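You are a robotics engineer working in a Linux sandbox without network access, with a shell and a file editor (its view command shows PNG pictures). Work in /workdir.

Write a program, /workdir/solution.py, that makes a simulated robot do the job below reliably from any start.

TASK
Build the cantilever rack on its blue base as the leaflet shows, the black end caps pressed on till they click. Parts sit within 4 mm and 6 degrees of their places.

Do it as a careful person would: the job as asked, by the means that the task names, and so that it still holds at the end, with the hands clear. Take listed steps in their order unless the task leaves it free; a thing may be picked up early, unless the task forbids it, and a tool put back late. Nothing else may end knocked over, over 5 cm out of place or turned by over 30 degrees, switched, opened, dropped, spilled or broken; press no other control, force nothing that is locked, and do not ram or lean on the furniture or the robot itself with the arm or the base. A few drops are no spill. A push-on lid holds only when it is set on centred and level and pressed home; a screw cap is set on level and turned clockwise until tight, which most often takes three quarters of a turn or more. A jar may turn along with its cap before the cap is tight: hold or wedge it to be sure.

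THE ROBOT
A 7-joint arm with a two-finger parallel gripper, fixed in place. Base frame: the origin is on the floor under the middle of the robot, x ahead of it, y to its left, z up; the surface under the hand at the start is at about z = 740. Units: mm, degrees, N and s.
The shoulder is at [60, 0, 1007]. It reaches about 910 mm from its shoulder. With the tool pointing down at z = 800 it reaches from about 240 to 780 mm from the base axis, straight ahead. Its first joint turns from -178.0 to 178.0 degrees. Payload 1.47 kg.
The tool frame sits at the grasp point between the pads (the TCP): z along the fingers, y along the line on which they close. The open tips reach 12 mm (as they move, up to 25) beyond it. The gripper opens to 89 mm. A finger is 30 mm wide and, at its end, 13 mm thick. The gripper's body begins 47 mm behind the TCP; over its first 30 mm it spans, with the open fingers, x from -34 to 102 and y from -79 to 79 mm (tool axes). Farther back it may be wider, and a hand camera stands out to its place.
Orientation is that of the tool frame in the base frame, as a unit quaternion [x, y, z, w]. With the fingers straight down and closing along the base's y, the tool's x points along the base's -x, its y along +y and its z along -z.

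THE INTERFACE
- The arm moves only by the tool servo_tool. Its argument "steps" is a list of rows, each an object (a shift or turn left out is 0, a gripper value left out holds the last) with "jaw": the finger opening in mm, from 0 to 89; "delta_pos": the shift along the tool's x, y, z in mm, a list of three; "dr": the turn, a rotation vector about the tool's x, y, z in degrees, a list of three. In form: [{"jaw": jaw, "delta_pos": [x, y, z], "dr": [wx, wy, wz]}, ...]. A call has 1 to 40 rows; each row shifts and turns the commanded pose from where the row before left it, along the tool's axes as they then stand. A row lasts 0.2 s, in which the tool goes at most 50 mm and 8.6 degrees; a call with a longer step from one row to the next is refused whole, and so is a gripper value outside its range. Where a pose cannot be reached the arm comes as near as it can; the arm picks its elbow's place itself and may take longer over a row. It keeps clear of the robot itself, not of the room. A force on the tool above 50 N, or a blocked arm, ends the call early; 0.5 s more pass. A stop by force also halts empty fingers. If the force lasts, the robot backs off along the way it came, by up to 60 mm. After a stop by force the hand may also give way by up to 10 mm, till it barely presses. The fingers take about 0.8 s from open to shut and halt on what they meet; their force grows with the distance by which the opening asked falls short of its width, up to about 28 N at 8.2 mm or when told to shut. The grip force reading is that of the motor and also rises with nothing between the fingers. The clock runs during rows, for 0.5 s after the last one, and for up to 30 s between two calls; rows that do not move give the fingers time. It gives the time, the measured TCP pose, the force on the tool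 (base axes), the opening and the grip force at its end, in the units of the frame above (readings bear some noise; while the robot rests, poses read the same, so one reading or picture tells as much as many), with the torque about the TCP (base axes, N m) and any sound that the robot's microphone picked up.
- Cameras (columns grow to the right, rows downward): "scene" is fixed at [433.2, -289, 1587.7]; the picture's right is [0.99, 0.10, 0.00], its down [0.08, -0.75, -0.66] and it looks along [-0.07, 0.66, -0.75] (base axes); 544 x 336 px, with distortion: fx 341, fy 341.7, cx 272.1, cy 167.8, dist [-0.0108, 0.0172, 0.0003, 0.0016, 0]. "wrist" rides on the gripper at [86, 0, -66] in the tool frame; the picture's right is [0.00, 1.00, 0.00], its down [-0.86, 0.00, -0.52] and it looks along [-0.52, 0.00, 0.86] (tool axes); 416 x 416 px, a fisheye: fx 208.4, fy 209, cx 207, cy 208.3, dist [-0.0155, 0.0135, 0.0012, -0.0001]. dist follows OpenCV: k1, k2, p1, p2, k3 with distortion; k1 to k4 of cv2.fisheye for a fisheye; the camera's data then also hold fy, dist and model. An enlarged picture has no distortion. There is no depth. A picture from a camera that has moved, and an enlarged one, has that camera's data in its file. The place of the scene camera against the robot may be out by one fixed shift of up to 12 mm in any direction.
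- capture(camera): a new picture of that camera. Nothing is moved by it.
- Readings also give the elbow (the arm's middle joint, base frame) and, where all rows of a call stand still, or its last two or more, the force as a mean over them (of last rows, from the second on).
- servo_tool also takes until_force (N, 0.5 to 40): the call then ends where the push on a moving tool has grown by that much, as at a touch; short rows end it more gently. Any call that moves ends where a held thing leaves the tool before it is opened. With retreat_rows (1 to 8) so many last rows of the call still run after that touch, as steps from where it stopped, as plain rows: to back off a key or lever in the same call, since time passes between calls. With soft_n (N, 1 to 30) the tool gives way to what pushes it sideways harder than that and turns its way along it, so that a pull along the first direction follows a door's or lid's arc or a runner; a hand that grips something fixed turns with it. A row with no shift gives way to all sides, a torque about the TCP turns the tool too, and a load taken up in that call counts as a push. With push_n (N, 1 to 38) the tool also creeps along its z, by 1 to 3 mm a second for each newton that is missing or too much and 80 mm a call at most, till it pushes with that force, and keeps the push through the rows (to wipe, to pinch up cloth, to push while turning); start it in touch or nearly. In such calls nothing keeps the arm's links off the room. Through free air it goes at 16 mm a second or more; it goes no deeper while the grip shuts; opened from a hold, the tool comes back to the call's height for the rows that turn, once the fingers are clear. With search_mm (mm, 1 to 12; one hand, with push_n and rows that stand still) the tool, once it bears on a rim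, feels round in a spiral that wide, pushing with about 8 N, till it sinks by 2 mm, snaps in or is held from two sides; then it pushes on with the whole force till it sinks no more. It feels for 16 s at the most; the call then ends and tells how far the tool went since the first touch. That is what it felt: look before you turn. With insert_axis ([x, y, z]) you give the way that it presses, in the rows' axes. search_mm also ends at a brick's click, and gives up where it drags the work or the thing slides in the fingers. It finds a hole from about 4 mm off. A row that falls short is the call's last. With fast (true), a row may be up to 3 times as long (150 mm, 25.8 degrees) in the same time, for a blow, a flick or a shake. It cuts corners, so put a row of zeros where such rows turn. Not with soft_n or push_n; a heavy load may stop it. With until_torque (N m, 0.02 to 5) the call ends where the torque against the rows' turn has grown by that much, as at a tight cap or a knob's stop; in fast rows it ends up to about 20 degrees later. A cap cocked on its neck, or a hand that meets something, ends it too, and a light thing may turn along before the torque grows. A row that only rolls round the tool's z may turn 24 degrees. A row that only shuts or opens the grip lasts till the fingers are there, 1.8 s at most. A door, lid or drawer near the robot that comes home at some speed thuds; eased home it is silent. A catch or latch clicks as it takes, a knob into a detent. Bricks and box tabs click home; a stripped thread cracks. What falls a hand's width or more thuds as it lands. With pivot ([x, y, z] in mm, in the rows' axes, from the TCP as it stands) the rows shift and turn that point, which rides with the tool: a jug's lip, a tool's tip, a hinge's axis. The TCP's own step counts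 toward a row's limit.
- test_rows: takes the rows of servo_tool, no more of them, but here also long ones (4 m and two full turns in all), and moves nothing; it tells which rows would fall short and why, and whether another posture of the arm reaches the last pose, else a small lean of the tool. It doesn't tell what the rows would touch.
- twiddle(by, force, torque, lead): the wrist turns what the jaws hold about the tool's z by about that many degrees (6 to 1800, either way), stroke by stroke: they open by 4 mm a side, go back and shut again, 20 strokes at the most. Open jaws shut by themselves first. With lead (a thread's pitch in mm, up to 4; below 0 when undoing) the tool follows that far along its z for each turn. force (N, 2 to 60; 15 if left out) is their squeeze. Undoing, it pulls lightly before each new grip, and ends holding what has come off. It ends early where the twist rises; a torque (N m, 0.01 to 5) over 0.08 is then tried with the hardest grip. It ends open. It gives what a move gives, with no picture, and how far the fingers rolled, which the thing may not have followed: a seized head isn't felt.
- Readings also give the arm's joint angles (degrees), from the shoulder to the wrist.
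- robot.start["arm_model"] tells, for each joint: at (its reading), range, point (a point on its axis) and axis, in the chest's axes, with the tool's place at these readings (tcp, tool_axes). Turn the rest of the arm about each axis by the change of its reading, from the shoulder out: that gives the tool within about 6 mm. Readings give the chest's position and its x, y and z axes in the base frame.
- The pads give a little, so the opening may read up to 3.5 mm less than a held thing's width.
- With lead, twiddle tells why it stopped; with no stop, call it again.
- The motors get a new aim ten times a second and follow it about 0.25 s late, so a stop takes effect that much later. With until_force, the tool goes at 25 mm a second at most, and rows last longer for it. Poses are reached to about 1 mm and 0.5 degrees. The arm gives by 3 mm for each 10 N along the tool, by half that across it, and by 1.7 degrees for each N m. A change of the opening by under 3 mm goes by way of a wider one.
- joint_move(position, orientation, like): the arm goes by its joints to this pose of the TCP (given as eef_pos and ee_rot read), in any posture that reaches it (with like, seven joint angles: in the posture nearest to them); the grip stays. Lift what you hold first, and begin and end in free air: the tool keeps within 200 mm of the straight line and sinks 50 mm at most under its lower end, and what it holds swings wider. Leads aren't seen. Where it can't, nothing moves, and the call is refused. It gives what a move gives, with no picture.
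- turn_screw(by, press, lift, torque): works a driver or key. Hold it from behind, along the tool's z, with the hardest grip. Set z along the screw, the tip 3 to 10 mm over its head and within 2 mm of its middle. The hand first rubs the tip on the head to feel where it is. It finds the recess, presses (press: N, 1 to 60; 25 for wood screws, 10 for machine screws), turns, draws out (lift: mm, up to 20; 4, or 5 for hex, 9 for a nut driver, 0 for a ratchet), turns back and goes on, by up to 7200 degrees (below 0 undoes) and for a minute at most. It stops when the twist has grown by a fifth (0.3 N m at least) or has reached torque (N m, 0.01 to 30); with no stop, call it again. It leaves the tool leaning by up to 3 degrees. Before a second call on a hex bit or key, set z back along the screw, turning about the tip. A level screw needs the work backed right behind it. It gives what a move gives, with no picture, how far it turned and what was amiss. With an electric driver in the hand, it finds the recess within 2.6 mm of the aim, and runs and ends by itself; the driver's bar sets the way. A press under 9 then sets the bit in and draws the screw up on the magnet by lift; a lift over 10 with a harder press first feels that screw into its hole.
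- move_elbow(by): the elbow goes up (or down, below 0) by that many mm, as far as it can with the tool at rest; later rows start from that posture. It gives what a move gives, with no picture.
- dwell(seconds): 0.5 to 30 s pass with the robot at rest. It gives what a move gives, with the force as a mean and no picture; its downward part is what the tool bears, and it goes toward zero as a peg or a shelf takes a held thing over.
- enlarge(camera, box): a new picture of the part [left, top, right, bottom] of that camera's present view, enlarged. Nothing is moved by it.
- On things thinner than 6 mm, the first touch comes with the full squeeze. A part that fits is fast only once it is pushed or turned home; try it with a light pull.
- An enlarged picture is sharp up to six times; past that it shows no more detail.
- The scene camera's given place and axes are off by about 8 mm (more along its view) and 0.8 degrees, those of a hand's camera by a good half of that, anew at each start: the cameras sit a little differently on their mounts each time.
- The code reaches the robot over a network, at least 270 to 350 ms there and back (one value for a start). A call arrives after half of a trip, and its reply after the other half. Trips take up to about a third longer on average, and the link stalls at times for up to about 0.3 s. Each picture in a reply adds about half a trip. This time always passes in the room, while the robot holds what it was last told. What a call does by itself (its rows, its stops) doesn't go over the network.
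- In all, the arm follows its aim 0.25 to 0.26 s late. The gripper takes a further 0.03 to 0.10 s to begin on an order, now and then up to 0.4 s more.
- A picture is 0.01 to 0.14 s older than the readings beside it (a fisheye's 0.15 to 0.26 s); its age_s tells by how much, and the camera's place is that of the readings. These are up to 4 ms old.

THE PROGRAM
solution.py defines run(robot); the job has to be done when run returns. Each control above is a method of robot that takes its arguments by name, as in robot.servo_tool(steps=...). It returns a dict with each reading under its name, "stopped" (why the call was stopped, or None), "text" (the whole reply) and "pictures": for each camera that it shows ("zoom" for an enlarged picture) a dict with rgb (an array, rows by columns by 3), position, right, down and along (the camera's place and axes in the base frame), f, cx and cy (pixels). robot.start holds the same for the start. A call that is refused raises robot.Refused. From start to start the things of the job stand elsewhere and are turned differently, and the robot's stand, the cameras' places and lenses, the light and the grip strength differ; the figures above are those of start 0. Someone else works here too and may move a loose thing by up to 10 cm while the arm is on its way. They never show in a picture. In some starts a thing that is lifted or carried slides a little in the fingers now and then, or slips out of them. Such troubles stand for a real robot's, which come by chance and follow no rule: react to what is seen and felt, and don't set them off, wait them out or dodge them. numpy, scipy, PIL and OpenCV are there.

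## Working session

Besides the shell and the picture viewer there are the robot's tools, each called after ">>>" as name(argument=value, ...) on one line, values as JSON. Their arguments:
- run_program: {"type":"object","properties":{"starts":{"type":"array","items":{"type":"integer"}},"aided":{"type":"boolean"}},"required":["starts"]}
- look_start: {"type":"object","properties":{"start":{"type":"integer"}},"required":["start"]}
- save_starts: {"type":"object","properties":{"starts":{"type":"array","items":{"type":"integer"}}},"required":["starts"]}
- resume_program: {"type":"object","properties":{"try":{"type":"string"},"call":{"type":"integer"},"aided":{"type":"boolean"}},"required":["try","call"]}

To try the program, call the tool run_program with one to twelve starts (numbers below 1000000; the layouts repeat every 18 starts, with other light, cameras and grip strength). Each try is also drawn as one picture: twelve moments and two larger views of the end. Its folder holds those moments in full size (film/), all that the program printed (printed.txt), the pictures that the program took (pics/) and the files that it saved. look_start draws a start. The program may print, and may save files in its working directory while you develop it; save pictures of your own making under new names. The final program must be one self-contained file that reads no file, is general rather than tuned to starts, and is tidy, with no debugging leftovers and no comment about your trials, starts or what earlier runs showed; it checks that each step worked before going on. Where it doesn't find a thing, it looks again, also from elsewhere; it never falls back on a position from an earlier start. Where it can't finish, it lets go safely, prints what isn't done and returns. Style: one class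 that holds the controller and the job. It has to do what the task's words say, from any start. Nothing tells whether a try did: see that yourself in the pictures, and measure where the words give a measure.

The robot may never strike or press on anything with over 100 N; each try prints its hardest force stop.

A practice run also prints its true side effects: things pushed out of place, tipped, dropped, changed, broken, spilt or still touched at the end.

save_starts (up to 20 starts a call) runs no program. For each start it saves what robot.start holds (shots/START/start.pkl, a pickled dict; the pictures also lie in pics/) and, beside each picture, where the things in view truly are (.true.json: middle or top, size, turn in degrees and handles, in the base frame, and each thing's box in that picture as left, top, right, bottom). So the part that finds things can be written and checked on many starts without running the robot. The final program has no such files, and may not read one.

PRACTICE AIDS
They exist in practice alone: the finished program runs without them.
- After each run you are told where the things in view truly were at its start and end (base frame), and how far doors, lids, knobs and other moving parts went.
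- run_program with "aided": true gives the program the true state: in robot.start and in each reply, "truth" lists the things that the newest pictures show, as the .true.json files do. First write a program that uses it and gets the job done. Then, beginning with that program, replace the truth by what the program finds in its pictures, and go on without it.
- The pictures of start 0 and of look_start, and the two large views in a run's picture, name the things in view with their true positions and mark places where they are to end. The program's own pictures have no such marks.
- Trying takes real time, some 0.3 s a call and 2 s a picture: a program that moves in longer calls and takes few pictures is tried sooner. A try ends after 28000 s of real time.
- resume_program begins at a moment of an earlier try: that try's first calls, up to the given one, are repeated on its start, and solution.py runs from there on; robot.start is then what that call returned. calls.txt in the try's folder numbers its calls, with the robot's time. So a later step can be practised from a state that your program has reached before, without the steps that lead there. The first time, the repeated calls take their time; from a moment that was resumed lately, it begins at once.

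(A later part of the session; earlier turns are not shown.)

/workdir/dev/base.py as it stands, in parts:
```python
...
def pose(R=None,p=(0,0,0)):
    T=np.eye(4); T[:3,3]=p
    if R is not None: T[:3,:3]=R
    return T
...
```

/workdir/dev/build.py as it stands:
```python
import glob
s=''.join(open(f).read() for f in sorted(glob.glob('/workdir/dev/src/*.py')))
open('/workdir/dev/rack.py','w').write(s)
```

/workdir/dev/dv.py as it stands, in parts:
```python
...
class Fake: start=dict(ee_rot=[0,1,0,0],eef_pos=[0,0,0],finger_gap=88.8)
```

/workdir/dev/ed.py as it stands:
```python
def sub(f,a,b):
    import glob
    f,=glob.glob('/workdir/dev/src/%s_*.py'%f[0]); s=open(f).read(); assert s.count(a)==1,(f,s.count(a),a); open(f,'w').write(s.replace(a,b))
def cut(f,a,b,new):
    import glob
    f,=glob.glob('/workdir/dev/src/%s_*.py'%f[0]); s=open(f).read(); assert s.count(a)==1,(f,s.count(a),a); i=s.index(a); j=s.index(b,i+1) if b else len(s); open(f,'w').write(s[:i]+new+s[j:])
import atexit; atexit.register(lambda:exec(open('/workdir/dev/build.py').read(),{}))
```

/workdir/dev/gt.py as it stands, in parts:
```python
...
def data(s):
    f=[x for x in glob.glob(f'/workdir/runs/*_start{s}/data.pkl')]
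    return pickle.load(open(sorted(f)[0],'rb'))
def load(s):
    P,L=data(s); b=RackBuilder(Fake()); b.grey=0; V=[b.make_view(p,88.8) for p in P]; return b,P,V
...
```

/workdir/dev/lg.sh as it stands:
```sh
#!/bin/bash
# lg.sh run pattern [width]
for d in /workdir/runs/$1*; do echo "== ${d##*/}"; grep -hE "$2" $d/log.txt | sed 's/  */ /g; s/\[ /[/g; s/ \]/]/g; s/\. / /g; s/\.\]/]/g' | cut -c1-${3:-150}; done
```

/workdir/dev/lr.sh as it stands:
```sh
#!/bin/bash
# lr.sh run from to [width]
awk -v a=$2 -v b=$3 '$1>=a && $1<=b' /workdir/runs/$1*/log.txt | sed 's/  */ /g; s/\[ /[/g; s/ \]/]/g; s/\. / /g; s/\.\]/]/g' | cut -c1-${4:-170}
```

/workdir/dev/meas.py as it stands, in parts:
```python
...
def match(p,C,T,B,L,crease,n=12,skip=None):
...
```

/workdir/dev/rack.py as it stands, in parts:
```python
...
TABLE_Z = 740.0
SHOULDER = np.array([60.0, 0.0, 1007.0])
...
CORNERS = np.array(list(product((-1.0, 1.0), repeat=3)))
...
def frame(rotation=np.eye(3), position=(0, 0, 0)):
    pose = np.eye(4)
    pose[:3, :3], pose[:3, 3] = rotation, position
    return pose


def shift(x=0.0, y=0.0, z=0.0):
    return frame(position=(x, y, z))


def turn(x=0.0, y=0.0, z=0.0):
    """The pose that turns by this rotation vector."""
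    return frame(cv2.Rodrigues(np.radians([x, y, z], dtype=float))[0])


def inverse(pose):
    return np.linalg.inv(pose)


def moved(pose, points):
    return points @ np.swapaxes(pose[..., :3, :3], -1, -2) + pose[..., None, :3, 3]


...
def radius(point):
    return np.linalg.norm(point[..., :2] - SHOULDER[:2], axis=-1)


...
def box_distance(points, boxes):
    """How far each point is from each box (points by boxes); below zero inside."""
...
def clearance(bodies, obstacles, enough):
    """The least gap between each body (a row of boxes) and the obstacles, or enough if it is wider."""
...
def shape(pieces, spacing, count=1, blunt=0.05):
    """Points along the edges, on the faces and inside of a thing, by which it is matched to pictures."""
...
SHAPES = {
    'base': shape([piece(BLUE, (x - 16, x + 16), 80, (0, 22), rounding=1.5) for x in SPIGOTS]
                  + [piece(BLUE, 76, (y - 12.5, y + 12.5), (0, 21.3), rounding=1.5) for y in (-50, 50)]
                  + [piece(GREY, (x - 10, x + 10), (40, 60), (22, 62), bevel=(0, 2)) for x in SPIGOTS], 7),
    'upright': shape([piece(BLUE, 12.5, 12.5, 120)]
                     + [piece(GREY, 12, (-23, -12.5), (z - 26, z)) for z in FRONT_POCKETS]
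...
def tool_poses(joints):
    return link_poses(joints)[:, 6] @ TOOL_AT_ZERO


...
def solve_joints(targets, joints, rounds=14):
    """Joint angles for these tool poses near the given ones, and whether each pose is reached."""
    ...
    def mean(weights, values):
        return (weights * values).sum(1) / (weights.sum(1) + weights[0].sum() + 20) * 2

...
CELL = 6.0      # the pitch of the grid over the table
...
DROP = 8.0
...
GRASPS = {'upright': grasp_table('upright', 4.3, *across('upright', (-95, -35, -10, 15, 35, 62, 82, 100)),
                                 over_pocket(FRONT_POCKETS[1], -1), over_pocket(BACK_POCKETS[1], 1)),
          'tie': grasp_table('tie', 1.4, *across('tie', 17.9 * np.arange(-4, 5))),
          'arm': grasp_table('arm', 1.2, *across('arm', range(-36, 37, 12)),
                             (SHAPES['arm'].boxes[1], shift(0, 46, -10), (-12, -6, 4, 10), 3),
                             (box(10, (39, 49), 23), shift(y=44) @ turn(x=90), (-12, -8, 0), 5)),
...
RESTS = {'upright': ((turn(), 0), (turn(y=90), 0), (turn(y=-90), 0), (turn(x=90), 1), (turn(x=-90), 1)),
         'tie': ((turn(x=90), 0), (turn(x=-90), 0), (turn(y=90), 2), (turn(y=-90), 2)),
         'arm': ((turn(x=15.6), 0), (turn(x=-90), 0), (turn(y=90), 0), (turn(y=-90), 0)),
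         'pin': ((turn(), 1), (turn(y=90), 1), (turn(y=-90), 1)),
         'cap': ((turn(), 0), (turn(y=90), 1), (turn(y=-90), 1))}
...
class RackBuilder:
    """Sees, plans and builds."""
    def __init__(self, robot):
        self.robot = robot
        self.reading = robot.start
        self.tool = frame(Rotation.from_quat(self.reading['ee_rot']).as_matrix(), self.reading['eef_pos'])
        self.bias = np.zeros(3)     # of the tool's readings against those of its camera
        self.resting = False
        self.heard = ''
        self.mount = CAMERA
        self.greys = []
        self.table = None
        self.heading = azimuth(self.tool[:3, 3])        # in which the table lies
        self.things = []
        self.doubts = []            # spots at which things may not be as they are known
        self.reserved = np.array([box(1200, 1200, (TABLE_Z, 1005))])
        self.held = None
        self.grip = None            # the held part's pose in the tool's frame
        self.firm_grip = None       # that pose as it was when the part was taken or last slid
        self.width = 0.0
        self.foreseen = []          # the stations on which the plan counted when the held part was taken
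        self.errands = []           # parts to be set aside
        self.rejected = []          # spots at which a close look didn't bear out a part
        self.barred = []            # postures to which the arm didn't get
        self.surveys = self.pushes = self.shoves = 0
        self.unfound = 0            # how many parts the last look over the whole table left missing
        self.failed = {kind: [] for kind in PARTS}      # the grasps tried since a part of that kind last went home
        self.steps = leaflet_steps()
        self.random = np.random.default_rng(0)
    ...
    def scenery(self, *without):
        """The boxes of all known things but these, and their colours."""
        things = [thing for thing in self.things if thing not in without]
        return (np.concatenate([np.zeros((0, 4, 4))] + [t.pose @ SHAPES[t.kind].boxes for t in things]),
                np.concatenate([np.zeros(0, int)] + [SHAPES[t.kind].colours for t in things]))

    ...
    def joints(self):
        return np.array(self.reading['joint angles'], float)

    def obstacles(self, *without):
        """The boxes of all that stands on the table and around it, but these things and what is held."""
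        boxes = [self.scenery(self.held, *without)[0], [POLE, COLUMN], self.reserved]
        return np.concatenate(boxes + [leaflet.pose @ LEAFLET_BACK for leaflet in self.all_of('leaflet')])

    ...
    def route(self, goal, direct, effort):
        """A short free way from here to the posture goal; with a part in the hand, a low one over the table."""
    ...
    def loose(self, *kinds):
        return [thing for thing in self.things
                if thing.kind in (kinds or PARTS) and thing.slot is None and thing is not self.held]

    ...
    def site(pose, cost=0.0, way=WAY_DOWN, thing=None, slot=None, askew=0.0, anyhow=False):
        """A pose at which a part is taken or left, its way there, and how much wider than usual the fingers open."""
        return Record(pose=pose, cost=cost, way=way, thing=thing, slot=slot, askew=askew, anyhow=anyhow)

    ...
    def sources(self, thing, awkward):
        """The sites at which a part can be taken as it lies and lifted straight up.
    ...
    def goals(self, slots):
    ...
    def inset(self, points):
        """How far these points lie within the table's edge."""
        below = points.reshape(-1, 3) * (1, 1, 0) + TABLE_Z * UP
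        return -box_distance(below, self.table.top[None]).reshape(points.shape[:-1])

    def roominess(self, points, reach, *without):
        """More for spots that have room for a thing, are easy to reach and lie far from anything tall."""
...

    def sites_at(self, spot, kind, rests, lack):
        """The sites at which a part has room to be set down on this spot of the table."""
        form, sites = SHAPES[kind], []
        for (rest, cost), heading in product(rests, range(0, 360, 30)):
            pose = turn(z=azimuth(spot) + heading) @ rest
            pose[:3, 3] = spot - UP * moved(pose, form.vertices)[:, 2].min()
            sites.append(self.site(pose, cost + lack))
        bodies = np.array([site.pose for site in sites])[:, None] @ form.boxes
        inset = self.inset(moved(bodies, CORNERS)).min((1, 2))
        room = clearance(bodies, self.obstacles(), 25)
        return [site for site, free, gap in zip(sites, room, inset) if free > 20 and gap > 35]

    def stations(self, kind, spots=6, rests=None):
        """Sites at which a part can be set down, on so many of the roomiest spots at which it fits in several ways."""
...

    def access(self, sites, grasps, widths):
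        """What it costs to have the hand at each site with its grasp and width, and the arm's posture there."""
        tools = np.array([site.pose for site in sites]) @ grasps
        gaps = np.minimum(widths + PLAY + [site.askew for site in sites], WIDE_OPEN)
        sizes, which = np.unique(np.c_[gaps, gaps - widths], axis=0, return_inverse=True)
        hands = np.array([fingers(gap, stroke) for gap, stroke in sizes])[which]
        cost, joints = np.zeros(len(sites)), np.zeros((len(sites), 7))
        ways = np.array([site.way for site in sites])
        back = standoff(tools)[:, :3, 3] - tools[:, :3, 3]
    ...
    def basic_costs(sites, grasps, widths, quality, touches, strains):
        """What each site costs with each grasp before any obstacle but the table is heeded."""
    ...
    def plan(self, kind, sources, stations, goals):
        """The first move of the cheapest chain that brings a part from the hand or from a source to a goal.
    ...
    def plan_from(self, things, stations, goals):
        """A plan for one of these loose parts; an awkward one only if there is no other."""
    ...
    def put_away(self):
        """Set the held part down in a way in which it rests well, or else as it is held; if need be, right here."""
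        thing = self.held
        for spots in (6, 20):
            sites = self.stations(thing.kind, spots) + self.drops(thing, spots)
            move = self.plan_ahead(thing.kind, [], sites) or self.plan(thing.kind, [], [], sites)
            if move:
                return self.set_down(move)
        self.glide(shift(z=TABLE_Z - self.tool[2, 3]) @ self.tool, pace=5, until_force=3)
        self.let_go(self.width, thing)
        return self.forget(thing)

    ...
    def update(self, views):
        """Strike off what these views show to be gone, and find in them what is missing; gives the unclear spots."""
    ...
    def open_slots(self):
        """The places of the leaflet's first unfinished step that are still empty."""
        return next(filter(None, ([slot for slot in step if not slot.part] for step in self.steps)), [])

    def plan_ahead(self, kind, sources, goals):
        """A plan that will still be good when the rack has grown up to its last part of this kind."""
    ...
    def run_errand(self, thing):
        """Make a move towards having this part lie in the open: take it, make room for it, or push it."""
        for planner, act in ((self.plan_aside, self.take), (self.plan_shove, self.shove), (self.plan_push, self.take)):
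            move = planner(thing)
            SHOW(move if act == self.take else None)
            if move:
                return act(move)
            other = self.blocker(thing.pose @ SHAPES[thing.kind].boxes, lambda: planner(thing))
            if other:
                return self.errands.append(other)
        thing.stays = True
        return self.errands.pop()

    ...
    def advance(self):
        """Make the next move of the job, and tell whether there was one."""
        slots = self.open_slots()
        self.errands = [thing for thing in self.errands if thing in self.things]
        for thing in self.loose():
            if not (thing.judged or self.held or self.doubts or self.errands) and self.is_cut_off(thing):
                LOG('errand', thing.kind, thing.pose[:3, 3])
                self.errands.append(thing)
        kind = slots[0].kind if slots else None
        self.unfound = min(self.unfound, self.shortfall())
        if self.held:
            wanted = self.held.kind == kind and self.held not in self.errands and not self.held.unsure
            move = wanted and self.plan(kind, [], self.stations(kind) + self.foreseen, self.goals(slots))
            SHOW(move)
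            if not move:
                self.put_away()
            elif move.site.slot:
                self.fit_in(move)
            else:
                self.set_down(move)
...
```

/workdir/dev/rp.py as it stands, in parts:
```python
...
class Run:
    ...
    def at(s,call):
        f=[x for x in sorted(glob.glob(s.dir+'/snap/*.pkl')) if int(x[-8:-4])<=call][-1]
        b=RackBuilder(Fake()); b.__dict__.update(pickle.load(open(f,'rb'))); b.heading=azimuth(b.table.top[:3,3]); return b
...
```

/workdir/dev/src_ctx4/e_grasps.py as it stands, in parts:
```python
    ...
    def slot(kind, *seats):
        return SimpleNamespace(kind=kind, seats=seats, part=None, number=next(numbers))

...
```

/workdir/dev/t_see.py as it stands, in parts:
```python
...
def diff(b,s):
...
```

```bash
cd /workdir/dev; cat > t57.py <<'EOF'
from rp import *
import re
# where parts that slipped came to rest
for d in sorted(glob.glob('/workdir/runs/0[23]*')):
    if not os.path.exists(d+'/data.pkl') or int(d.split('/')[-1][:3])<22: continue
    log=open(d+'/log.txt').read().split('\n')
    hits=[(int(l.split()[0]),l.split()[4]) for l in log if 'slipped out' in l]
    if not hits: continue
    try: P,L=pickle.load(open(d+'/data.pkl','rb'))
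    except Exception as e: continue
    snaps=sorted(glob.glob(d+'/snap/*.pkl'))
    for c,kind in hits:
        if kind not in('cap','pin','arm'): continue
        l=L[c-1]; p=next(x for x in L[c-2::-1] if 'eef_pos' in x)
        a,b=np.array(p['eef_pos']),np.array(l['eef_pos'])
        bef=[f for f in snaps if int(f[-8:-4])<c]; aft=[f for f in snaps if int(f[-8:-4])>c+3]
        if not bef: continue
        S=pickle.load(open(bef[-1],'rb')); old=[t.pose[:3,3] for t in S['things'] if t.kind==kind and t is not S['held']]
        new=None
        for f in aft[:3]:
            T=pickle.load(open(f,'rb')); n=[t.pose[:3,3] for t in T['things'] if t.kind==kind and all(np.linalg.norm(t.pose[:3,3]-o)>8 for o in old)]
            if n: new=n[0]; break
        s=np.linspace(a,b,20)
        print(d[-12:],c,kind,l['call'][:5],str(l['stopped'])[:12],a.astype(int),b.astype(int),'%.1fs'%(l['time']-p['time']),None if new is None else (new.astype(int).tolist(),int(np.linalg.norm(s[:,:2]-new[:2],axis=1).min()),int(radius(new))))
EOF
python3 t57.py 2>&1 | sed 's/  */ /g'
```

```text
022_start158 691 arm joint None [634 -61 839] [530 -48 923] 2.7s None
023_start167 1668 cap servo stopped in r [173 426 805] [173 426 805] 1.0s ([172, 426, 810], 1, 441)
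023_start168 819 pin joint None [472 316 846] [ 408 254 1250] 3.4s ([385, 332, 752], 71, 465)
024_start157 789 arm servo None [-95 312 812] [-97 313 843] 2.2s ([-117, 269, 750], 48, 322)
025_start166 402 arm servo None [-80 446 809] [-81 446 840] 2.3s ([-119, 444, 750], 38, 479)
026_start183 840 arm joint the held thi [ -4 560 831] [-176 601 968] 4.0s ([2, 489, 762], 70, 493)
026_start183 1123 cap servo None [479 384 804] [479 384 880] 2.1s None
026_start188 569 arm servo None [540 553 823] [505 562 886] 2.1s ([561, 546, 823], 22, 741)
027_start193 935 cap joint the held thi [ 320 197 1140] [ 281 327 1099] 3.0s ([681, 503, 809], 437, 799)
037_start310 691 cap joint the held thi [615 339 835] [ 240 569 1082] 4.5s ([358, 815, 749], 273, 868)
037_start312 747 cap joint the held thi [629 53 835] [ 387 477 1029] 5.3s ([796, 500, 752], 367, 891)
037_start314 197 arm joint the held thi [681 573 840] [ 732 130 1014] 5.4s ([704, 342, 747], 4, 730)
037_start315 403 arm dwell None [599 -39 861] [599 -39 861] 1.4s ([684, 10, 749], 99, 624)
037_start315 631 arm dwell None [163 595 851] [163 595 850] 1.4s ([170, 600, 821], 8, 610)
037_start315 684 arm servo None [614 43 798] [612 41 830] 2.3s ([594, 68, 751], 31, 539)
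037_start315 1054 pin joint the held thi [586 151 863] [ 544 231 1067] 2.8s ([249, 349, 748], 317, 397)
037_start320 500 arm servo None [646 -59 813] [615 -56 879] 2.1s ([657, -56, 810], 11, 600)
```

```bash
cd /workdir/dev; ./lg.sh 037_start314 "STUCK|ODD|REFUSED|search|errand|UNSEAT|examine|inspect|SLID|END|shoved|stock|upright" 130 | head -60
```

```text
== 037_start314
117 296s stock [] [('cap', array([368., -34., 749]), ''), ('cap', array([713., 100., 750]), '')]
117 302s errand arm [554.5 379.2 754.9]
121 377s shoved [-2.2 -9.8 2.8] [-0.5 1 -0.8]
133 395s inspect [-0.4 1.2 0.1 0 0 1] 0.71 True T[-0.7 1.5 0.4] tilt 0/0
138 419s shoved [-0.2 -6 1] [-1.9 13.9 -0.6]
149 434s inspect [-3 0.3 0.1 0 -0 0.2] 0.71 True T[-0.7 0.9 0.4] tilt 0/0
164 503s STUCK there is no free way
170 521s grip arm SLID [0.2 -0.7 0.3 3] 0.83 0.97 0.84 T[1.2 0.1 -0.4] tilt 90/90 G[-25 -14 27]
177 539s errand arm [687.9 599 750.7]
196 579s grip arm SLID [0.7 -1 1 3.8] 0.34 0.83 0.74 T[1.3 -1.3 -1.4] tilt 20/15 G[-4 0 41]
197 585s STUCK the arm slipped out of the fingers
206 598s search [738.5 147.7 979.8] []
206 600s errand pin [536.8 344 749.2]
228 638s errand arm [704.6 342.9 747.7]
258 693s plan upright 4.9 [547 -152 861] [-0 -17 45] [0 0.5 -0.9] [-25 36 -0 77 14 94 27] 
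267 704s confirm upright [-0.8 0 -0.4 0.1 0.1 2.5] 0.75 [0.9 0.9] T[-0.4 0.4 0.2] tilt 0/0
273 715s grip upright [1.3 -0.2 -0.5 -0.8] 0.39 0.43 0.54 T[0.3 0 -0.6] tilt 0/0 G[8 -1 47]
273 715s plan upright 0.3 [549 315 882] [-1 -17 45] [-0 0.5 -0.9] [36 8 0 124 -36 26 -119] 
275 717s REFUSED 275 joint_move it found no way there; nothing moved [37 2 0 119 -27 36 -128]
279 729s grip upright SLID [1.8 -0.4 2.8 -4] 0.22 0.40 0.52 T[1.1 -1.1 -0.8] tilt 4/3 G[6 0 51]
279 729s plan upright 0.2 [549 315 882] [-1 -16 48] [-0 0.4 -0.9] [36 8 0 121 -27 30 -127] 
282 736s grip upright [-0.5 -0.1 0.6 0.7] 0.40 0.44 0.56 T[1.6 -0.9 -0.8] tilt 0/1 G[6 0 51]
290 751s seated upright [0.9 -0.5 -0.1 0.2 0.2 0.1] 0.63 [0.9] T[-0.8 -0.4 0.3] tilt 0/0
290 751s plan upright 42.6 [610 193 765] [-8 -5 -6] [1 0 -0.3] [22 41 0 90 -12 56 95] 
300 764s confirm upright [2.2 1.1 -4.4 -0.8 0.3 1.1] 0.7 [0.9 0.8] T[-0.3 -0.4 -2.3] tilt 85/85
300 764s plan upright 18.3 [611 189 763] [-19 -5 -6] [1 0 -0.3] [22 41 0 89 -12 58 94] 
309 775s confirm upright [-0.3 -0 0.3 -0 -0 0.2] 0.69 [0.9 0.8] T[-0.3 -0.1 -2] tilt 85/85
313 784s STUCK the upright slipped out of the fingers
323 798s search [608.5 189.2 821.7] []
323 799s errand upright [616.9 194.8 763.8]
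323 799s plan upright 35.2 [617 195 764] [-19 -5 -24] [1 0 0.3] [11 41 -0 91 25 55 -120] 
331 808s confirm upright [-2.4 0.8 0.1 0.1 0.2 -2.8] 0.65 [0.8 0.8] T[-0.8 0.4 2.2] tilt 85/85
338 821s grip upright SLID [0.8 -0.7 2.2 -20.5] 0.19 0.57 0.71 T[0.5 -1.7 -1.4] tilt 106/105 G[13 -5 34]
341 826s grip upright [0.4 -0.2 0.3 -3.7] 0.49 0.73 0.44 T[2.3 -1.2 -2] tilt 105/109 G[11 -5 35]
344 832s grip upright [0.1 -0.2 0.5 -3.7] 0.39 0.65 0.44 T[1.1 -1.6 -2.4] tilt 90/93 G[13 -4 35]
446 1062s stock [] [('cap', array([368., -34., 750]), ''), ('cap', array([713., 100., 750]), '')]
446 1064s errand upright [794.8 -169.6 753.3]
446 1065s plan upright 22.0 [795 -170 753] [-20 -5 -31] [0.7 0 0.7] [-26 65 0 58 55 56 -105] 
456 1085s confirm upright [0.5 -0.1 -0.4 0.1 0.1 -3.7] 0.78 [1 1] T[-0.4 1.1 0.8] tilt 90/90
463 1097s grip upright [-0.2 -0.9 -0.3 -0.5] 0.52 0.60 0.70 T[-0.1 -1.4 -0.9] tilt 90/90 G[8 -5 37]
466 1103s grip upright [-0.4 -1.1 -0.3 -0.6] 0.50 0.59 0.69 T[0.7 -1.4 -0.7] tilt 90/90 G[7 -5 36]
568 1340s stock [] [('cap', array([368., -34., 749]), ''), ('cap', array([713., 100., 750]), '')]
568 1342s errand upright [794.1 -168.5 752.5]
568 1343s plan upright 26.2 [794 -169 753] [-20 -5 -31] [0.7 0 0.7] [-25 64 0 60 56 55 -106] 
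577 1365s confirm upright [-0.4 0.2 -0.2 0.1 0.2 -3.5] 0.76 [1 1] T[-0.2 0.5 0.9] tilt 90/90
586 1380s grip upright [-0.1 -1 0.1 -0.9] 0.54 0.62 0.71 T[0.7 -0.8 -1.2] tilt 90/90 G[6 -5 37]
589 1385s grip upright [-0.5 -0.8 0.2 -0.6] 0.47 0.58 0.69 T[1.1 -1.3 -1.4] tilt 90/90 G[6 -5 37]
691 1638s stock [] [('cap', array([368., -34., 750]), ''), ('cap', array([713., 100., 750]), '')]
691 1640s errand upright [793.3 -166.9 752.8]
691 1641s plan upright 30.1 [793 -167 753] [-20 -5 -31] [0.7 0 0.7] [-25 64 0 61 56 55 -105] 
700 1661s confirm upright [0.1 0.2 -0.4 0.1 0.1 -3.5] 0.78 [1 1] T[-0.2 1 0.6] tilt 90/90
707 1675s grip upright [-1.7 -0.9 -0.6 0.2] 0.43 0.54 0.58 T[1.2 -1.2 0.3] tilt 91/90 G[7 -5 35]
710 1681s grip upright [-1.3 -0.8 -0.6 -0.2] 0.38 0.50 0.59 T[1 -1.5 0.4] tilt 90/89 G[7 -5 35]
812 1937s stock [] [('cap', array([368., -35., 750]), ''), ('cap', array([713., 100., 750]), '')]
812 1939s errand upright [793.7 -168.5 752.9]
812 1940s plan upright 34.2 [794 -169 753] [-20 -5 -31] [0.7 0 0.7] [-25 63 0 61 56 55 -106] 
821 1957s confirm upright [0.8 0.1 -0 0.1 0.1 -3.8] 0.76 [1 1] T[-0.4 0.5 0.2] tilt 90/90
828 1969s grip upright [-0.4 -0.9 -1.2 -0.6] 0.48 0.55 0.68 T[0.2 -0.9 -0.5] tilt 90/90 G[7 -5 36]
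831 1973s grip upright [-2.3 -0.8 1.7 0.6] 0.46 0.53 0.66 T[0.4 -1.1 0.4] tilt 90/90 G[7 -5 36]
```

```bash
cd /workdir/dev; ./lr.sh 037_start314 330 350; ./lr.sh 037_start314 446 470; ./lr.sh 037_start314 1000 1200 | tail -22; cat > t58.py <<'EOF'
from rp import *
r=Run('037_start314'); b=r.at(352)
print([(t.kind,t.pose[:3,3].astype(int).tolist()) for t in b.things if t.kind not in ('pin','cap')])
G=b.goals(b.open_slots()); print(len(G)); T=GRASPS['upright']; basic=b.basic_costs(G,*T)[0]; ok=np.flatnonzero(np.isfinite(basic))
c,j=b.access(G[:1]*len(ok),T[0][ok],T[1][ok]); print(np.isfinite(c).sum(),len(c), np.sort(c+basic[ok])[:10])
EOF
python3 t58.py
```

```text
331 808s confirm upright [-2.4 0.8 0.1 0.1 0.2 -2.8] 0.65 [0.8 0.8] T[-0.8 0.4 2.2] tilt 85/85
333 811s trim 1 [-0 0.5 -0.1] [0.1 -0.1 0]
334 812s took [0.4 0.2 0.3 0.1 -0.1 0] 35.7 23.4
338 821s grip upright SLID [0.8 -0.7 2.2 -20.5] 0.19 0.57 0.71 T[0.5 -1.7 -1.4] tilt 106/105 G[13 -5 34]
341 826s grip upright [0.4 -0.2 0.3 -3.7] 0.49 0.73 0.44 T[2.3 -1.2 -2] tilt 105/109 G[11 -5 35]
344 832s grip upright [0.1 -0.2 0.5 -3.7] 0.39 0.65 0.44 T[1.1 -1.6 -2.4] tilt 90/93 G[13 -4 35]
346 837s down [-1.8 -2.9 -0.2 -0.2 -0.4 0] [0.5 1.5 -2]
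446 1062s stock [] [('cap', array([368., -34., 750]), ''), ('cap', array([713., 100., 750]), '')]
446 1064s errand upright [794.8 -169.6 753.3]
446 1065s plan upright 22.0 [795 -170 753] [-20 -5 -31] [0.7 0 0.7] [-26 65 0 58 55 56 -105] 
456 1085s confirm upright [0.5 -0.1 -0.4 0.1 0.1 -3.7] 0.78 [1 1] T[-0.4 1.1 0.8] tilt 90/90
458 1088s trim 1 [-0.2 0.6 0] [-0.1 -0.1 0.1]
459 1089s took [0.3 -0.6 0.2 -0.1 -0.1 0.1] 35.5 23.8
463 1097s grip upright [-0.2 -0.9 -0.3 -0.5] 0.52 0.60 0.70 T[-0.1 -1.4 -0.9] tilt 90/90 G[8 -5 37]
466 1103s grip upright [-0.4 -1.1 -0.3 -0.6] 0.50 0.59 0.69 T[0.7 -1.4 -0.7] tilt 90/90 G[7 -5 36]
468 1110s down [-1.6 -1.4 0.1 0.2 -0.1 0.3] [-0.5 -0.5 -2.5]
1096 2562s stock [] [('cap', array([368., -34., 749]), ''), ('cap', array([713., 100., 749]), '')]
1096 2565s errand upright [793.4 -168.6 753.1]
1096 2567s plan upright 42.0 [793 -169 753] [-20 -5 -31] [0.7 0 0.7] [-25 64 0 60 55 56 -105] 
1105 2577s confirm upright [0.7 0.1 -0.3 0.1 0.1 -4] 0.77 [1 1] T[-0.8 1.3 0.4] tilt 90/90
1108 2579s trim 2 [0.8 -0.5 0.4] [-0 0.2 0.2]
1109 2580s took [0.4 1 -0.1 -0 0.2 0.2] 35.9 23.5
1113 2584s grip upright [-1.1 -0.5 -0.1 -0.6] 0.47 0.54 0.69 T[0.9 -0.9 -1.4] tilt 90/90 G[7 -5 37]
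1116 2587s grip upright [-1.1 -1.4 -0.4 -0.4] 0.50 0.59 0.67 T[0.7 -1.1 -0.7] tilt 90/90 G[7 -5 36]
1118 2590s down [-1.6 -0.9 1 0.1 -0.1 0.3] [0.3 0.2 -3.3]
1120 2675s END ['upright']
[('leaflet', [756, 508, 745]), ('base', [506, 219, 740]), ('arm holder', [515, 515, 740]), ('upright holder', [642, -65, 740]), ('pin holder', [489, 5, 739]), ('tie holder', [699, 243, 740]), ('upright', [549, 313, 882]), ('tie', [787, 129, 747]), ('tie', [699, 245, 762]), ('arm', [468, -257, 750]), ('arm', [466, 646, 754]), ('arm', [409, 491, 760]), ('arm', [576, 476, 773]), ('arm', [561, 549, 765]), ('arm', [612, -275, 750]), ('upright', [793, -170, 752])]
1
292 578 [3.08 3.17 3.23 3.3  3.3  3.36 3.51 3.78 3.78 3.78]
```

```bash
cd /workdir/dev; cat > t58.py <<'EOF'
from rp import *
from collections import Counter
r=Run('037_start314')
def topview(b,sites=(),fn='/tmp/m.png'):
    im=np.full((1100,1100,3),255,np.uint8)
    def px(p): return np.int32(np.c_[550+(p[:,0]-b.table.top[0,3])*0.8,550-(p[:,1]-b.table.top[1,3])*0.8])
    cv2.polylines(im,[cv2.convexHull(px(moved(b.table.top,CORNERS)))],True,(0,0,0))
    cols={0:(160,160,160),1:(255,0,0),2:(0,160,0),3:(0,120,255),4:(0,220,220),5:(0,0,0),6:(120,180,220),8:(200,200,255)}
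    for bx,c in zip(*b.scenery()): cv2.fillConvexPoly(im,cv2.convexHull(px(moved(bx,CORNERS))),cols[c]) if c in(6,8) else 0
    for bx,c in zip(*b.scenery()): cv2.fillConvexPoly(im,cv2.convexHull(px(moved(bx,CORNERS))),cols[c]) if c not in(6,8) else 0
    for R in (300,500,700,800,870): cv2.circle(im,tuple(px(SHOULDER[None])[0].tolist()),int(R*.8),(200,200,200))
    for s in sites: cv2.circle(im,tuple(px(s.pose[None,:3,3])[0].tolist()),4,(255,0,255),-1)
    cv2.imwrite(fn,im)
if __name__=='__main__':
  for call in (340,352,464):
    b=r.at(call); S=b.stations('upright'); print(call,b.held and b.held.kind,len(S),Counter(tuple(s.pose[:2,3].astype(int).tolist()) for s in S))
  b=r.at(352); S=b.stations('upright'); topview(b,S)
  t=b.loose('upright')[0]; src=b.sources(t,False); T=GRASPS['upright']
  for s in src+S[::7]:
    basic=b.basic_costs([s],*T)[0]; ok=np.flatnonzero(np.isfinite(basic)); c,j=b.access([s]*len(ok),T[0][ok],T[1][ok]); print(s.pose[:3,3].round(),s.pose[2,:3].round(1),len(ok),np.isfinite(c).sum(),np.sort(c+basic[ok])[:3].round())
EOF
python3 t58.py
```

```text
340 None 270 Counter({(846, -78): 44, (864, -240): 44, (792, -168): 36, (900, 12): 36, (522, -186): 12, (522, -132): 12, (468, -114): 12, (414, -312): 12, (684, -222): 12, (738, -258): 12, (450, 390): 12, (414, -96): 10, (594, 66): 8, (486, -222): 4, (540, -312): 2, (648, -258): 2})
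352 None 154 Counter({(900, 48): 20, (522, -186): 12, (522, -132): 12, (468, -114): 12, (414, -312): 12, (666, -204): 12, (450, 390): 12, (648, 84): 12, (738, -132): 12, (792, -42): 12, (414, -96): 10, (594, 66): 8, (486, -222): 4, (540, -312): 2, (648, -258): 2})
464 upright 246 Counter({(846, -78): 44, (864, -240): 44, (792, -168): 36, (522, -186): 12, (522, -132): 12, (468, -114): 12, (414, -312): 12, (684, -222): 12, (738, -258): 12, (450, 390): 12, (648, 84): 12, (414, -96): 10, (594, 66): 8, (486, -222): 6, (540, -312): 2})
[ 794. -170.  752.] [-1.  0.  0.] 69 17 [4. 5. 5.]
[ 522. -186.  860.] [0. 0. 1.] 572 446 [1. 2. 2.]
[ 522. -186.  860.] [0. 0. 1.] 572 366 [1. 2. 2.]
[ 522. -132.  860.] [0. 0. 1.] 572 377 [2. 3. 3.]
[ 522. -132.  860.] [0. 0. 1.] 572 275 [3. 3. 3.]
[ 468. -114.  860.] [0. 0. 1.] 572 316 [4. 4. 4.]
[ 468. -114.  860.] [0. 0. 1.] 572 472 [3. 4. 4.]
[ 414. -312.  860.] [0. 0. 1.] 572 341 [5. 5. 5.]
[ 414. -312.  860.] [0. 0. 1.] 572 271 [5. 5. 6.]
[414. -96. 860.] [0. 0. 1.] 572 486 [5. 5. 5.]
[ 666. -204.  860.] [0. 0. 1.] 572 268 [5. 5. 6.]
[ 666. -204.  860.] [0. 0. 1.] 572 277 [6. 6. 6.]
[594.  66. 860.] [0. 0. 1.] 572 322 [6. 6. 6.]
[450. 390. 860.] [0. 0. 1.] 572 242 [5. 6. 6.]
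[450. 390. 860.] [0. 0. 1.] 572 320 [6. 6. 6.]
[648.  84. 860.] [0. 0. 1.] 572 291 [5. 6. 6.]
[648.  84. 860.] [0. 0. 1.] 572 195 [6. 6. 6.]
[ 738. -132.  860.] [0. 0. 1.] 572 259 [6. 6. 6.]
[ 738. -132.  860.] [0. 0. 1.] 572 101 [7. 8. 8.]
[900.  48. 860.] [0. 0. 1.] 572 139 [6. 6. 6.]
[900.  48. 860.] [0. 0. 1.] 572 50 [ 9.  9. 10.]
[900.  48. 763.] [ 0. -1.  0.] 258 0 [inf inf inf]
[792. -42. 860.] [0. 0. 1.] 572 241 [6. 6. 6.]
```

View /tmp/m.png

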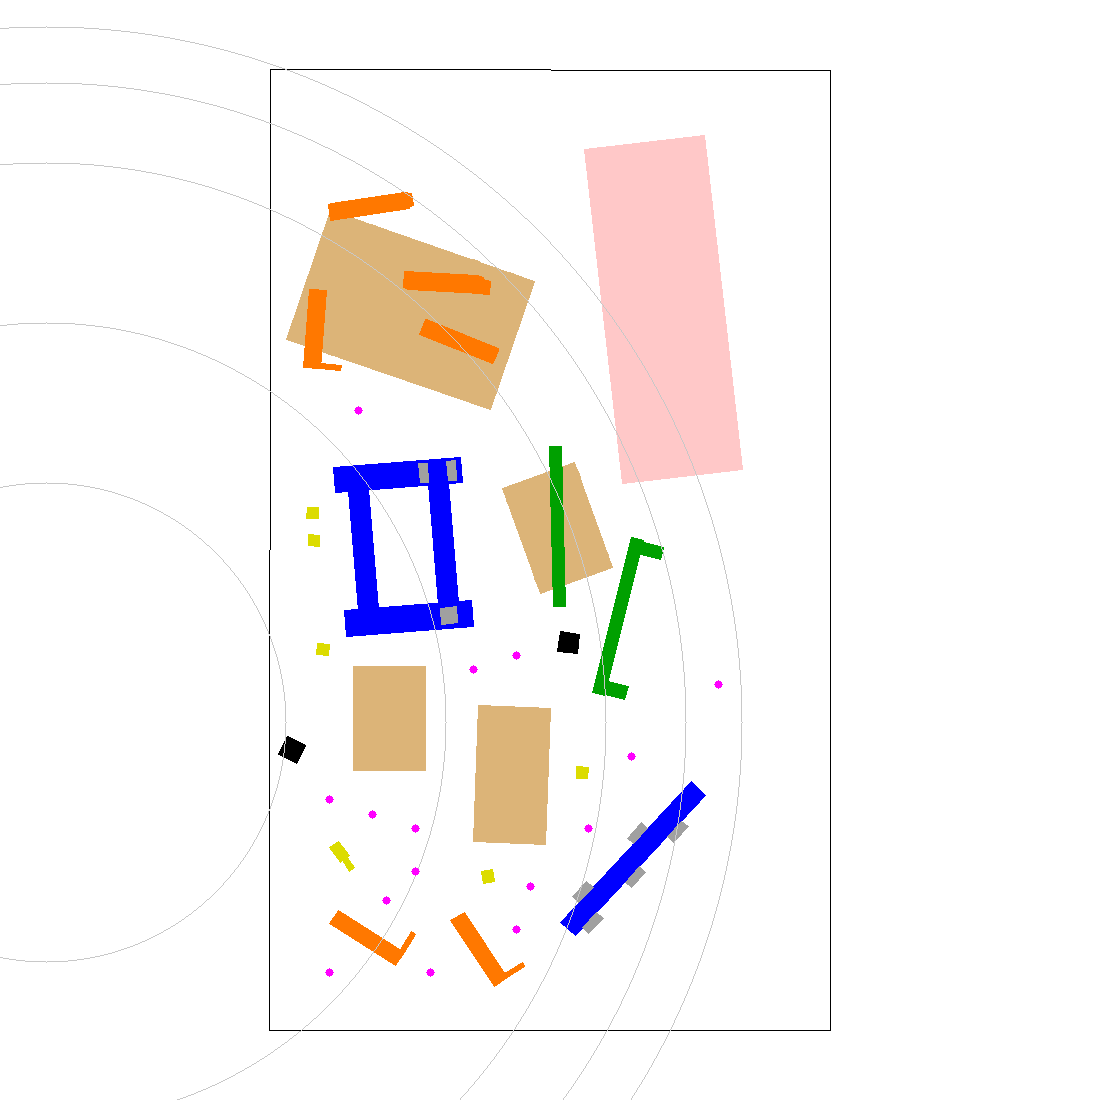

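```bash
cd /workdir/dev; export OMP_NUM_THREADS=1 OPENBLAS_NUM_THREADS=1; cat > t59.py <<'EOF'
from rp import *
r=Run('037_start314')
for call in (342,464):
    b=r.at(call); print(call,b.held and b.held.kind, b.held and b.held.unsure)
    if not b.held: continue
    for spots in (6,20):
        t0=time.time(); m=b.plan('upright',[],b.stations('upright',spots),b.goals(b.open_slots()))
        print(spots,m and (m.cost,m.site.pose.round(1)),time.time()-t0)
EOF
python3 t59.py; cat > t60.py <<'EOF'
# carrying routes: exposure of the held part
from rp import *
import re
def cases():
    out=[]
    for d in sorted(glob.glob('/workdir/runs/037*')):
        r=Run(d.split('/')[-1])
        for l in open(d+'/log.txt'):
            m=re.match(r'\s*(\d+)\s+\d+s plan (cap|pin|arm|tie|upright) ',l)
            if not m: continue
            c=int(m.group(1)); f=d+'/snap/%04d.pkl'%c
            if not os.path.exists(f): continue
            b=r.at(c)
            if not b.held or (b.held.kind in('pin','arm') and np.random.rand()>0.25): continue
            G=b.goals(b.open_slots())
            if not G or G[0].slot.kind!=b.held.kind: continue
            mv=b.plan(b.held.kind,[],[],G)
            if not mv: continue
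            tool=shift(*mv.site.way[0])@mv.site.pose@inverse(b.grip)
            j,ok=solve_joints(tool[None],mv.joints[None])
            if ok[0] and np.linalg.norm((tool-b.tool)[:3,3])>120: out.append((d[-3:],c,{k:v for k,v in b.__dict__.items() if k!='robot'},j[0]))
    return out
if not os.path.exists('/tmp/carry.pkl'): pickle.dump(cases(),open('/tmp/carry.pkl','wb'))
C=pickle.load(open('/tmp/carry.pkl','rb')); res={}
for name,c,D,goal in C:
    b=RackBuilder(Fake()); b.__dict__.update(D); t0=time.time(); way=[]
    for effort in (1,1,2,3):
        way=b.route(goal,True,effort)
        if way: break
    dt=time.time()-t0
    if not way: print(name,c,'none'); continue
    W=np.array([b.joints]+way); J=np.vstack([np.linspace(a,e,20) for a,e in zip(W,W[1:])]); P=(tool_poses(J)@b.grip)[:,:3,3]
    ds=np.linalg.norm(np.diff(P,axis=0),axis=1); h=P[1:,2]-TABLE_Z; mg=np.minimum(b.inset(P[1:]),840-radius(P[1:]))
    hz=np.exp(np.minimum(-mg/(15+0.8*h),0.7))/2
    res.setdefault(b.held.kind,[]).append((ds.sum(),ds@hz,ds[h>160].sum(),h.max(),len(way),dt))
    if len(sys.argv)>1 and b.held.kind==sys.argv[1]: print(name,c,np.round(res[b.held.kind][-1],1),(tool_poses(W)@b.grip)[:,:3,3].astype(int).tolist())
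for k,v in res.items(): print(k,len(v),'len, risk, high, top, legs, s',np.mean(v,0).round(1))
EOF
time python3 t60.py cap
```

```text
342 upright False
6 None 79.75554299354553
20 None 132.34684252738953
464 upright False
6 None 54.83661127090454
20 None 73.86054849624634
310 690 [707.3 120.6 537.9 319.9   2.    0.1] [[615, 339, 811], [240, 574, 1059], [341, 423, 1039]]
310 746 [631.4  83.6 435.7 341.5   2.    0.1] [[-132, 424, 810], [201, 595, 1081], [164, 456, 1039]]
311 778 [616.4  67.6 391.8 299.5   2.    0.1] [[-122, 445, 810], [220, 556, 994], [386, 456, 1039]]
311 803 [636.8 157.5 505.9 326.9   2.    0.1] [[510, 288, 809], [473, 532, 1066], [383, 276, 1039]]
312 746 [709.4  83.9 474.3 300.    2.    0.2] [[630, 53, 811], [380, 489, 1013], [302, 369, 1040]]
312 888 [517.   77.  392.9 362.4   2.    0.3] [[593, 52, 809], [528, 296, 1102], [435, 248, 1040]]
315 1240 [445.9  69.5 324.3 300.3   2.    0.2] [[605, 334, 811], [545, 463, 967], [343, 374, 1040]]
315 1265 [749.9 174.1 615.9 300.    2.    0.1] [[398, 84, 810], [609, 146, 1031], [212, 252, 1039]]
315 1291 [836.3 177.2 723.9 398.5   2.    0.2] [[581, 45, 812], [568, 335, 1138], [212, 252, 1039]]
316 663 [749.7 128.9 557.4 356.8   2.    0.2] [[604, -35, 809], [457, 469, 1096], [375, 403, 1039]]
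316 689 [701.6 149.3 574.9 435.7   2.    0.2] [[514, 37, 810], [600, 355, 1175], [500, 274, 1039]]
317 733 [722.1 118.  562.2 326.4   2.    0.2] [[374, -669, 811], [521, -229, 1066], [399, -360, 1040]]
317 760 [804.4 158.8 605.8 321.4   2.    0.1] [[307, -726, 806], [571, -266, 1053], [399, -181, 1039]]
318 778 [516.8  92.8 383.  320.1   2.    0.1] [[478, 309, 810], [350, 551, 1060], [287, 430, 1039]]
318 803 [572.9 109.5 439.7 302.    1.    0.1] [[554, 571, 807], [106, 417, 1040]]
320 721 [690.3 134.6 566.7 398.2   2.    0.3] [[573, 51, 809], [690, 240, 1138], [429, 277, 1039]]
320 768 [701.6 104.5 569.5 299.9   2.    0.2] [[580, 47, 810], [687, 174, 968], [300, 402, 1039]]
322 886 [521.9  66.4 347.  369.    2.    0.1] [[-228, 424, 810], [43, 506, 1108], [74, 468, 1040]]
322 935 [788.3 111.2 541.1 417.7   2.    0.2] [[-228, 425, 810], [210, 577, 1157], [254, 460, 1040]]
551 1179 [494.8 102.8 370.6 299.8   2.    0.2] [[372, -667, 809], [506, -484, 1035], [398, -351, 1039]]
551 1207 [730.7 120.6 472.9 300.    2.    0.1] [[310, -727, 809], [537, -347, 958], [385, -171, 1040]]
upright 23 len, risk, high, top, legs, s [478.1  87.6 468.2 257.6   1.8   0.1]
tie 21 len, risk, high, top, legs, s [530.2  81.2 365.6 269.9   2.1   0.2]
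arm 16 len, risk, high, top, legs, s [556.1 100.5 337.8 255.6   2.3   0.4]
pin 10 len, risk, high, top, legs, s [623.7 123.5 436.3 281.8   2.5   0.2]
cap 21 len, risk, high, top, legs, s [659.3 114.7 494.9 337.9   2.    0.2]
real	0m25.588s
user	0m23.845s
sys	0m1.383s
```

```bash
cd /workdir/dev; export OMP_NUM_THREADS=1 OPENBLAS_NUM_THREADS=1
cat > /tmp/e.py <<'EOF'
from ed import *
cut('i','    def sites_at(','    def access(','''    def stations(self, kind, count=5, rests=None):
        """Sites at which a part can be set down: the roomiest few spots for each way to rest and each heading."""
        form, grid = SHAPES[kind], self.table.cells[::2, ::2]
        spots, solid = grid.reshape(-1, 3), self.obstacles()
        merit = self.roominess(spots, min(form.reach, 70))
        room = np.minimum(box_distance(spots, solid).min(1), self.inset(spots) - 20)
        room, sites = np.float32(np.where(radius(spots) < 820, room, 0)).reshape(grid.shape[:2]), []
        for (rest, cost), heading in product(rests or RESTS[kind], range(0, 360, 30)):
            pose = turn(z=self.heading + heading + 7 * self.surveys) @ rest
            pose[2, 3] -= moved(pose, form.vertices)[:, 2].min()
            footprint = np.zeros((25, 25), np.uint8)
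            footprint[tuple(np.rint(moved(pose, form.edge)[:, :2] / (2 * CELL) + 12).astype(int).T)] = 1
            cramp = np.maximum(25 - cv2.erode(room, footprint).ravel(), 0)
            lack = np.where(cramp < 17, (merit.max() - merit) / 20, np.inf)
            for _ in range(count):
                k = np.argmin(lack + cramp / 5)
                if np.isfinite(lack[k]):
                    sites.append(self.site(shift(*spots[k]) @ pose, cost + min(lack[k], 4) + cramp[k] / 5))
                lack[np.linalg.norm(spots - spots[k], axis=1) < 100] = np.inf
        return [site for site in sites if clearance((site.pose @ form.boxes)[None], solid, 8)[0] > 7]

    def drops(self, thing, count=5):
        """Sites at which a part can be let go just as it is turned now, on the table or a little above it."""
        return [self.site(shift(z=z) @ site.pose, site.cost + DROP + z / 2)
                for site in self.stations(thing.kind, count, [(frame(thing.pose[:3, :3]), 0)]) for z in (0, 6, 14)]

''')
sub('j','''        for spots in (6, 20):
            sites = self.stations(thing.kind, spots) + self.drops(thing, spots)''','''        for count in (5, 15):
            sites = self.stations(thing.kind, count) + self.drops(thing, count)''')
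sub('k','''self.held.kind == kind and self.held not in self.errands and not self.held.unsure''','''self.held.kind == kind and not self.held.unsure''')
sub('k','''        self.errands = [thing for thing in self.errands if thing in self.things]
''','''        self.errands = [thing for thing in self.errands if thing in self.things and not thing.slot]
''')
sub('k','''        for planner, act in ((self.plan_aside''','''        self.foreseen = []
        for planner, act in ((self.plan_aside''')
EOF
PYTHONPATH=. python3 /tmp/e.py; cat > t59.py <<'EOF'
from t58 import *
for call in (342,464,352):
    b=r.at(call); t0=time.time(); S=b.stations('upright'); print(len(S),time.time()-t0)
    m=b.plan('upright',[],S,b.goals(b.open_slots())) if b.held else b.plan_from(b.loose('upright'),S,b.goals(b.open_slots()))
    print(m and (m.cost,m.site.pose[:3].round(1)),time.time()-t0)
topview(b,[s for s in S if abs(s.pose[2,2])<0.5])
b=Run('028_start211').at(244); b.foreseen=[]; S=b.stations('arm')+b.drops(b.held); m=b.plan_ahead('arm',[],S); print(len(S),m and m.cost)
EOF
timeout 500 python3 t59.py; grep -h " down " /workdir/runs/0[23]*/log.txt | sed 's/\[ */[/' | awk '{gsub(/[\[\]]/,""); if ($6>5 || $6<-5 || $4>5 || $4<-5 || $5>5 || $5<-5) print}' | wc -l;  grep -h " down \[" /workdir/runs/0[23]*/log.txt | grep -v plan| wc -l
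```

```text
161 0.15413594245910645
(np.float64(31.47096163966023), array([[  -0. ,   -0.7,   -0.8,  480. ],
       [   0. ,   -0.8,    0.7, -138. ],
       [  -1. ,    0. ,    0. ,  752.5]])) 0.4579446315765381
139 0.14462876319885254
(np.float64(30.444989741553275), array([[   0. ,   -0.4,    0.9,  756. ],
       [   0. ,    0.9,    0.4, -186. ],
       [  -1. ,    0. ,    0. ,  752.5]])) 0.43373656272888184
113 0.14726805686950684
(np.float64(38.149003637049496), array([[   0. ,   -0.7,    0.7,  793.9],
       [   0. ,    0.7,    0.7, -170.1],
       [  -1. ,    0. ,    0. ,  752.5]])) 0.41936492919921875
368 1.4525135814713463
487
554
```

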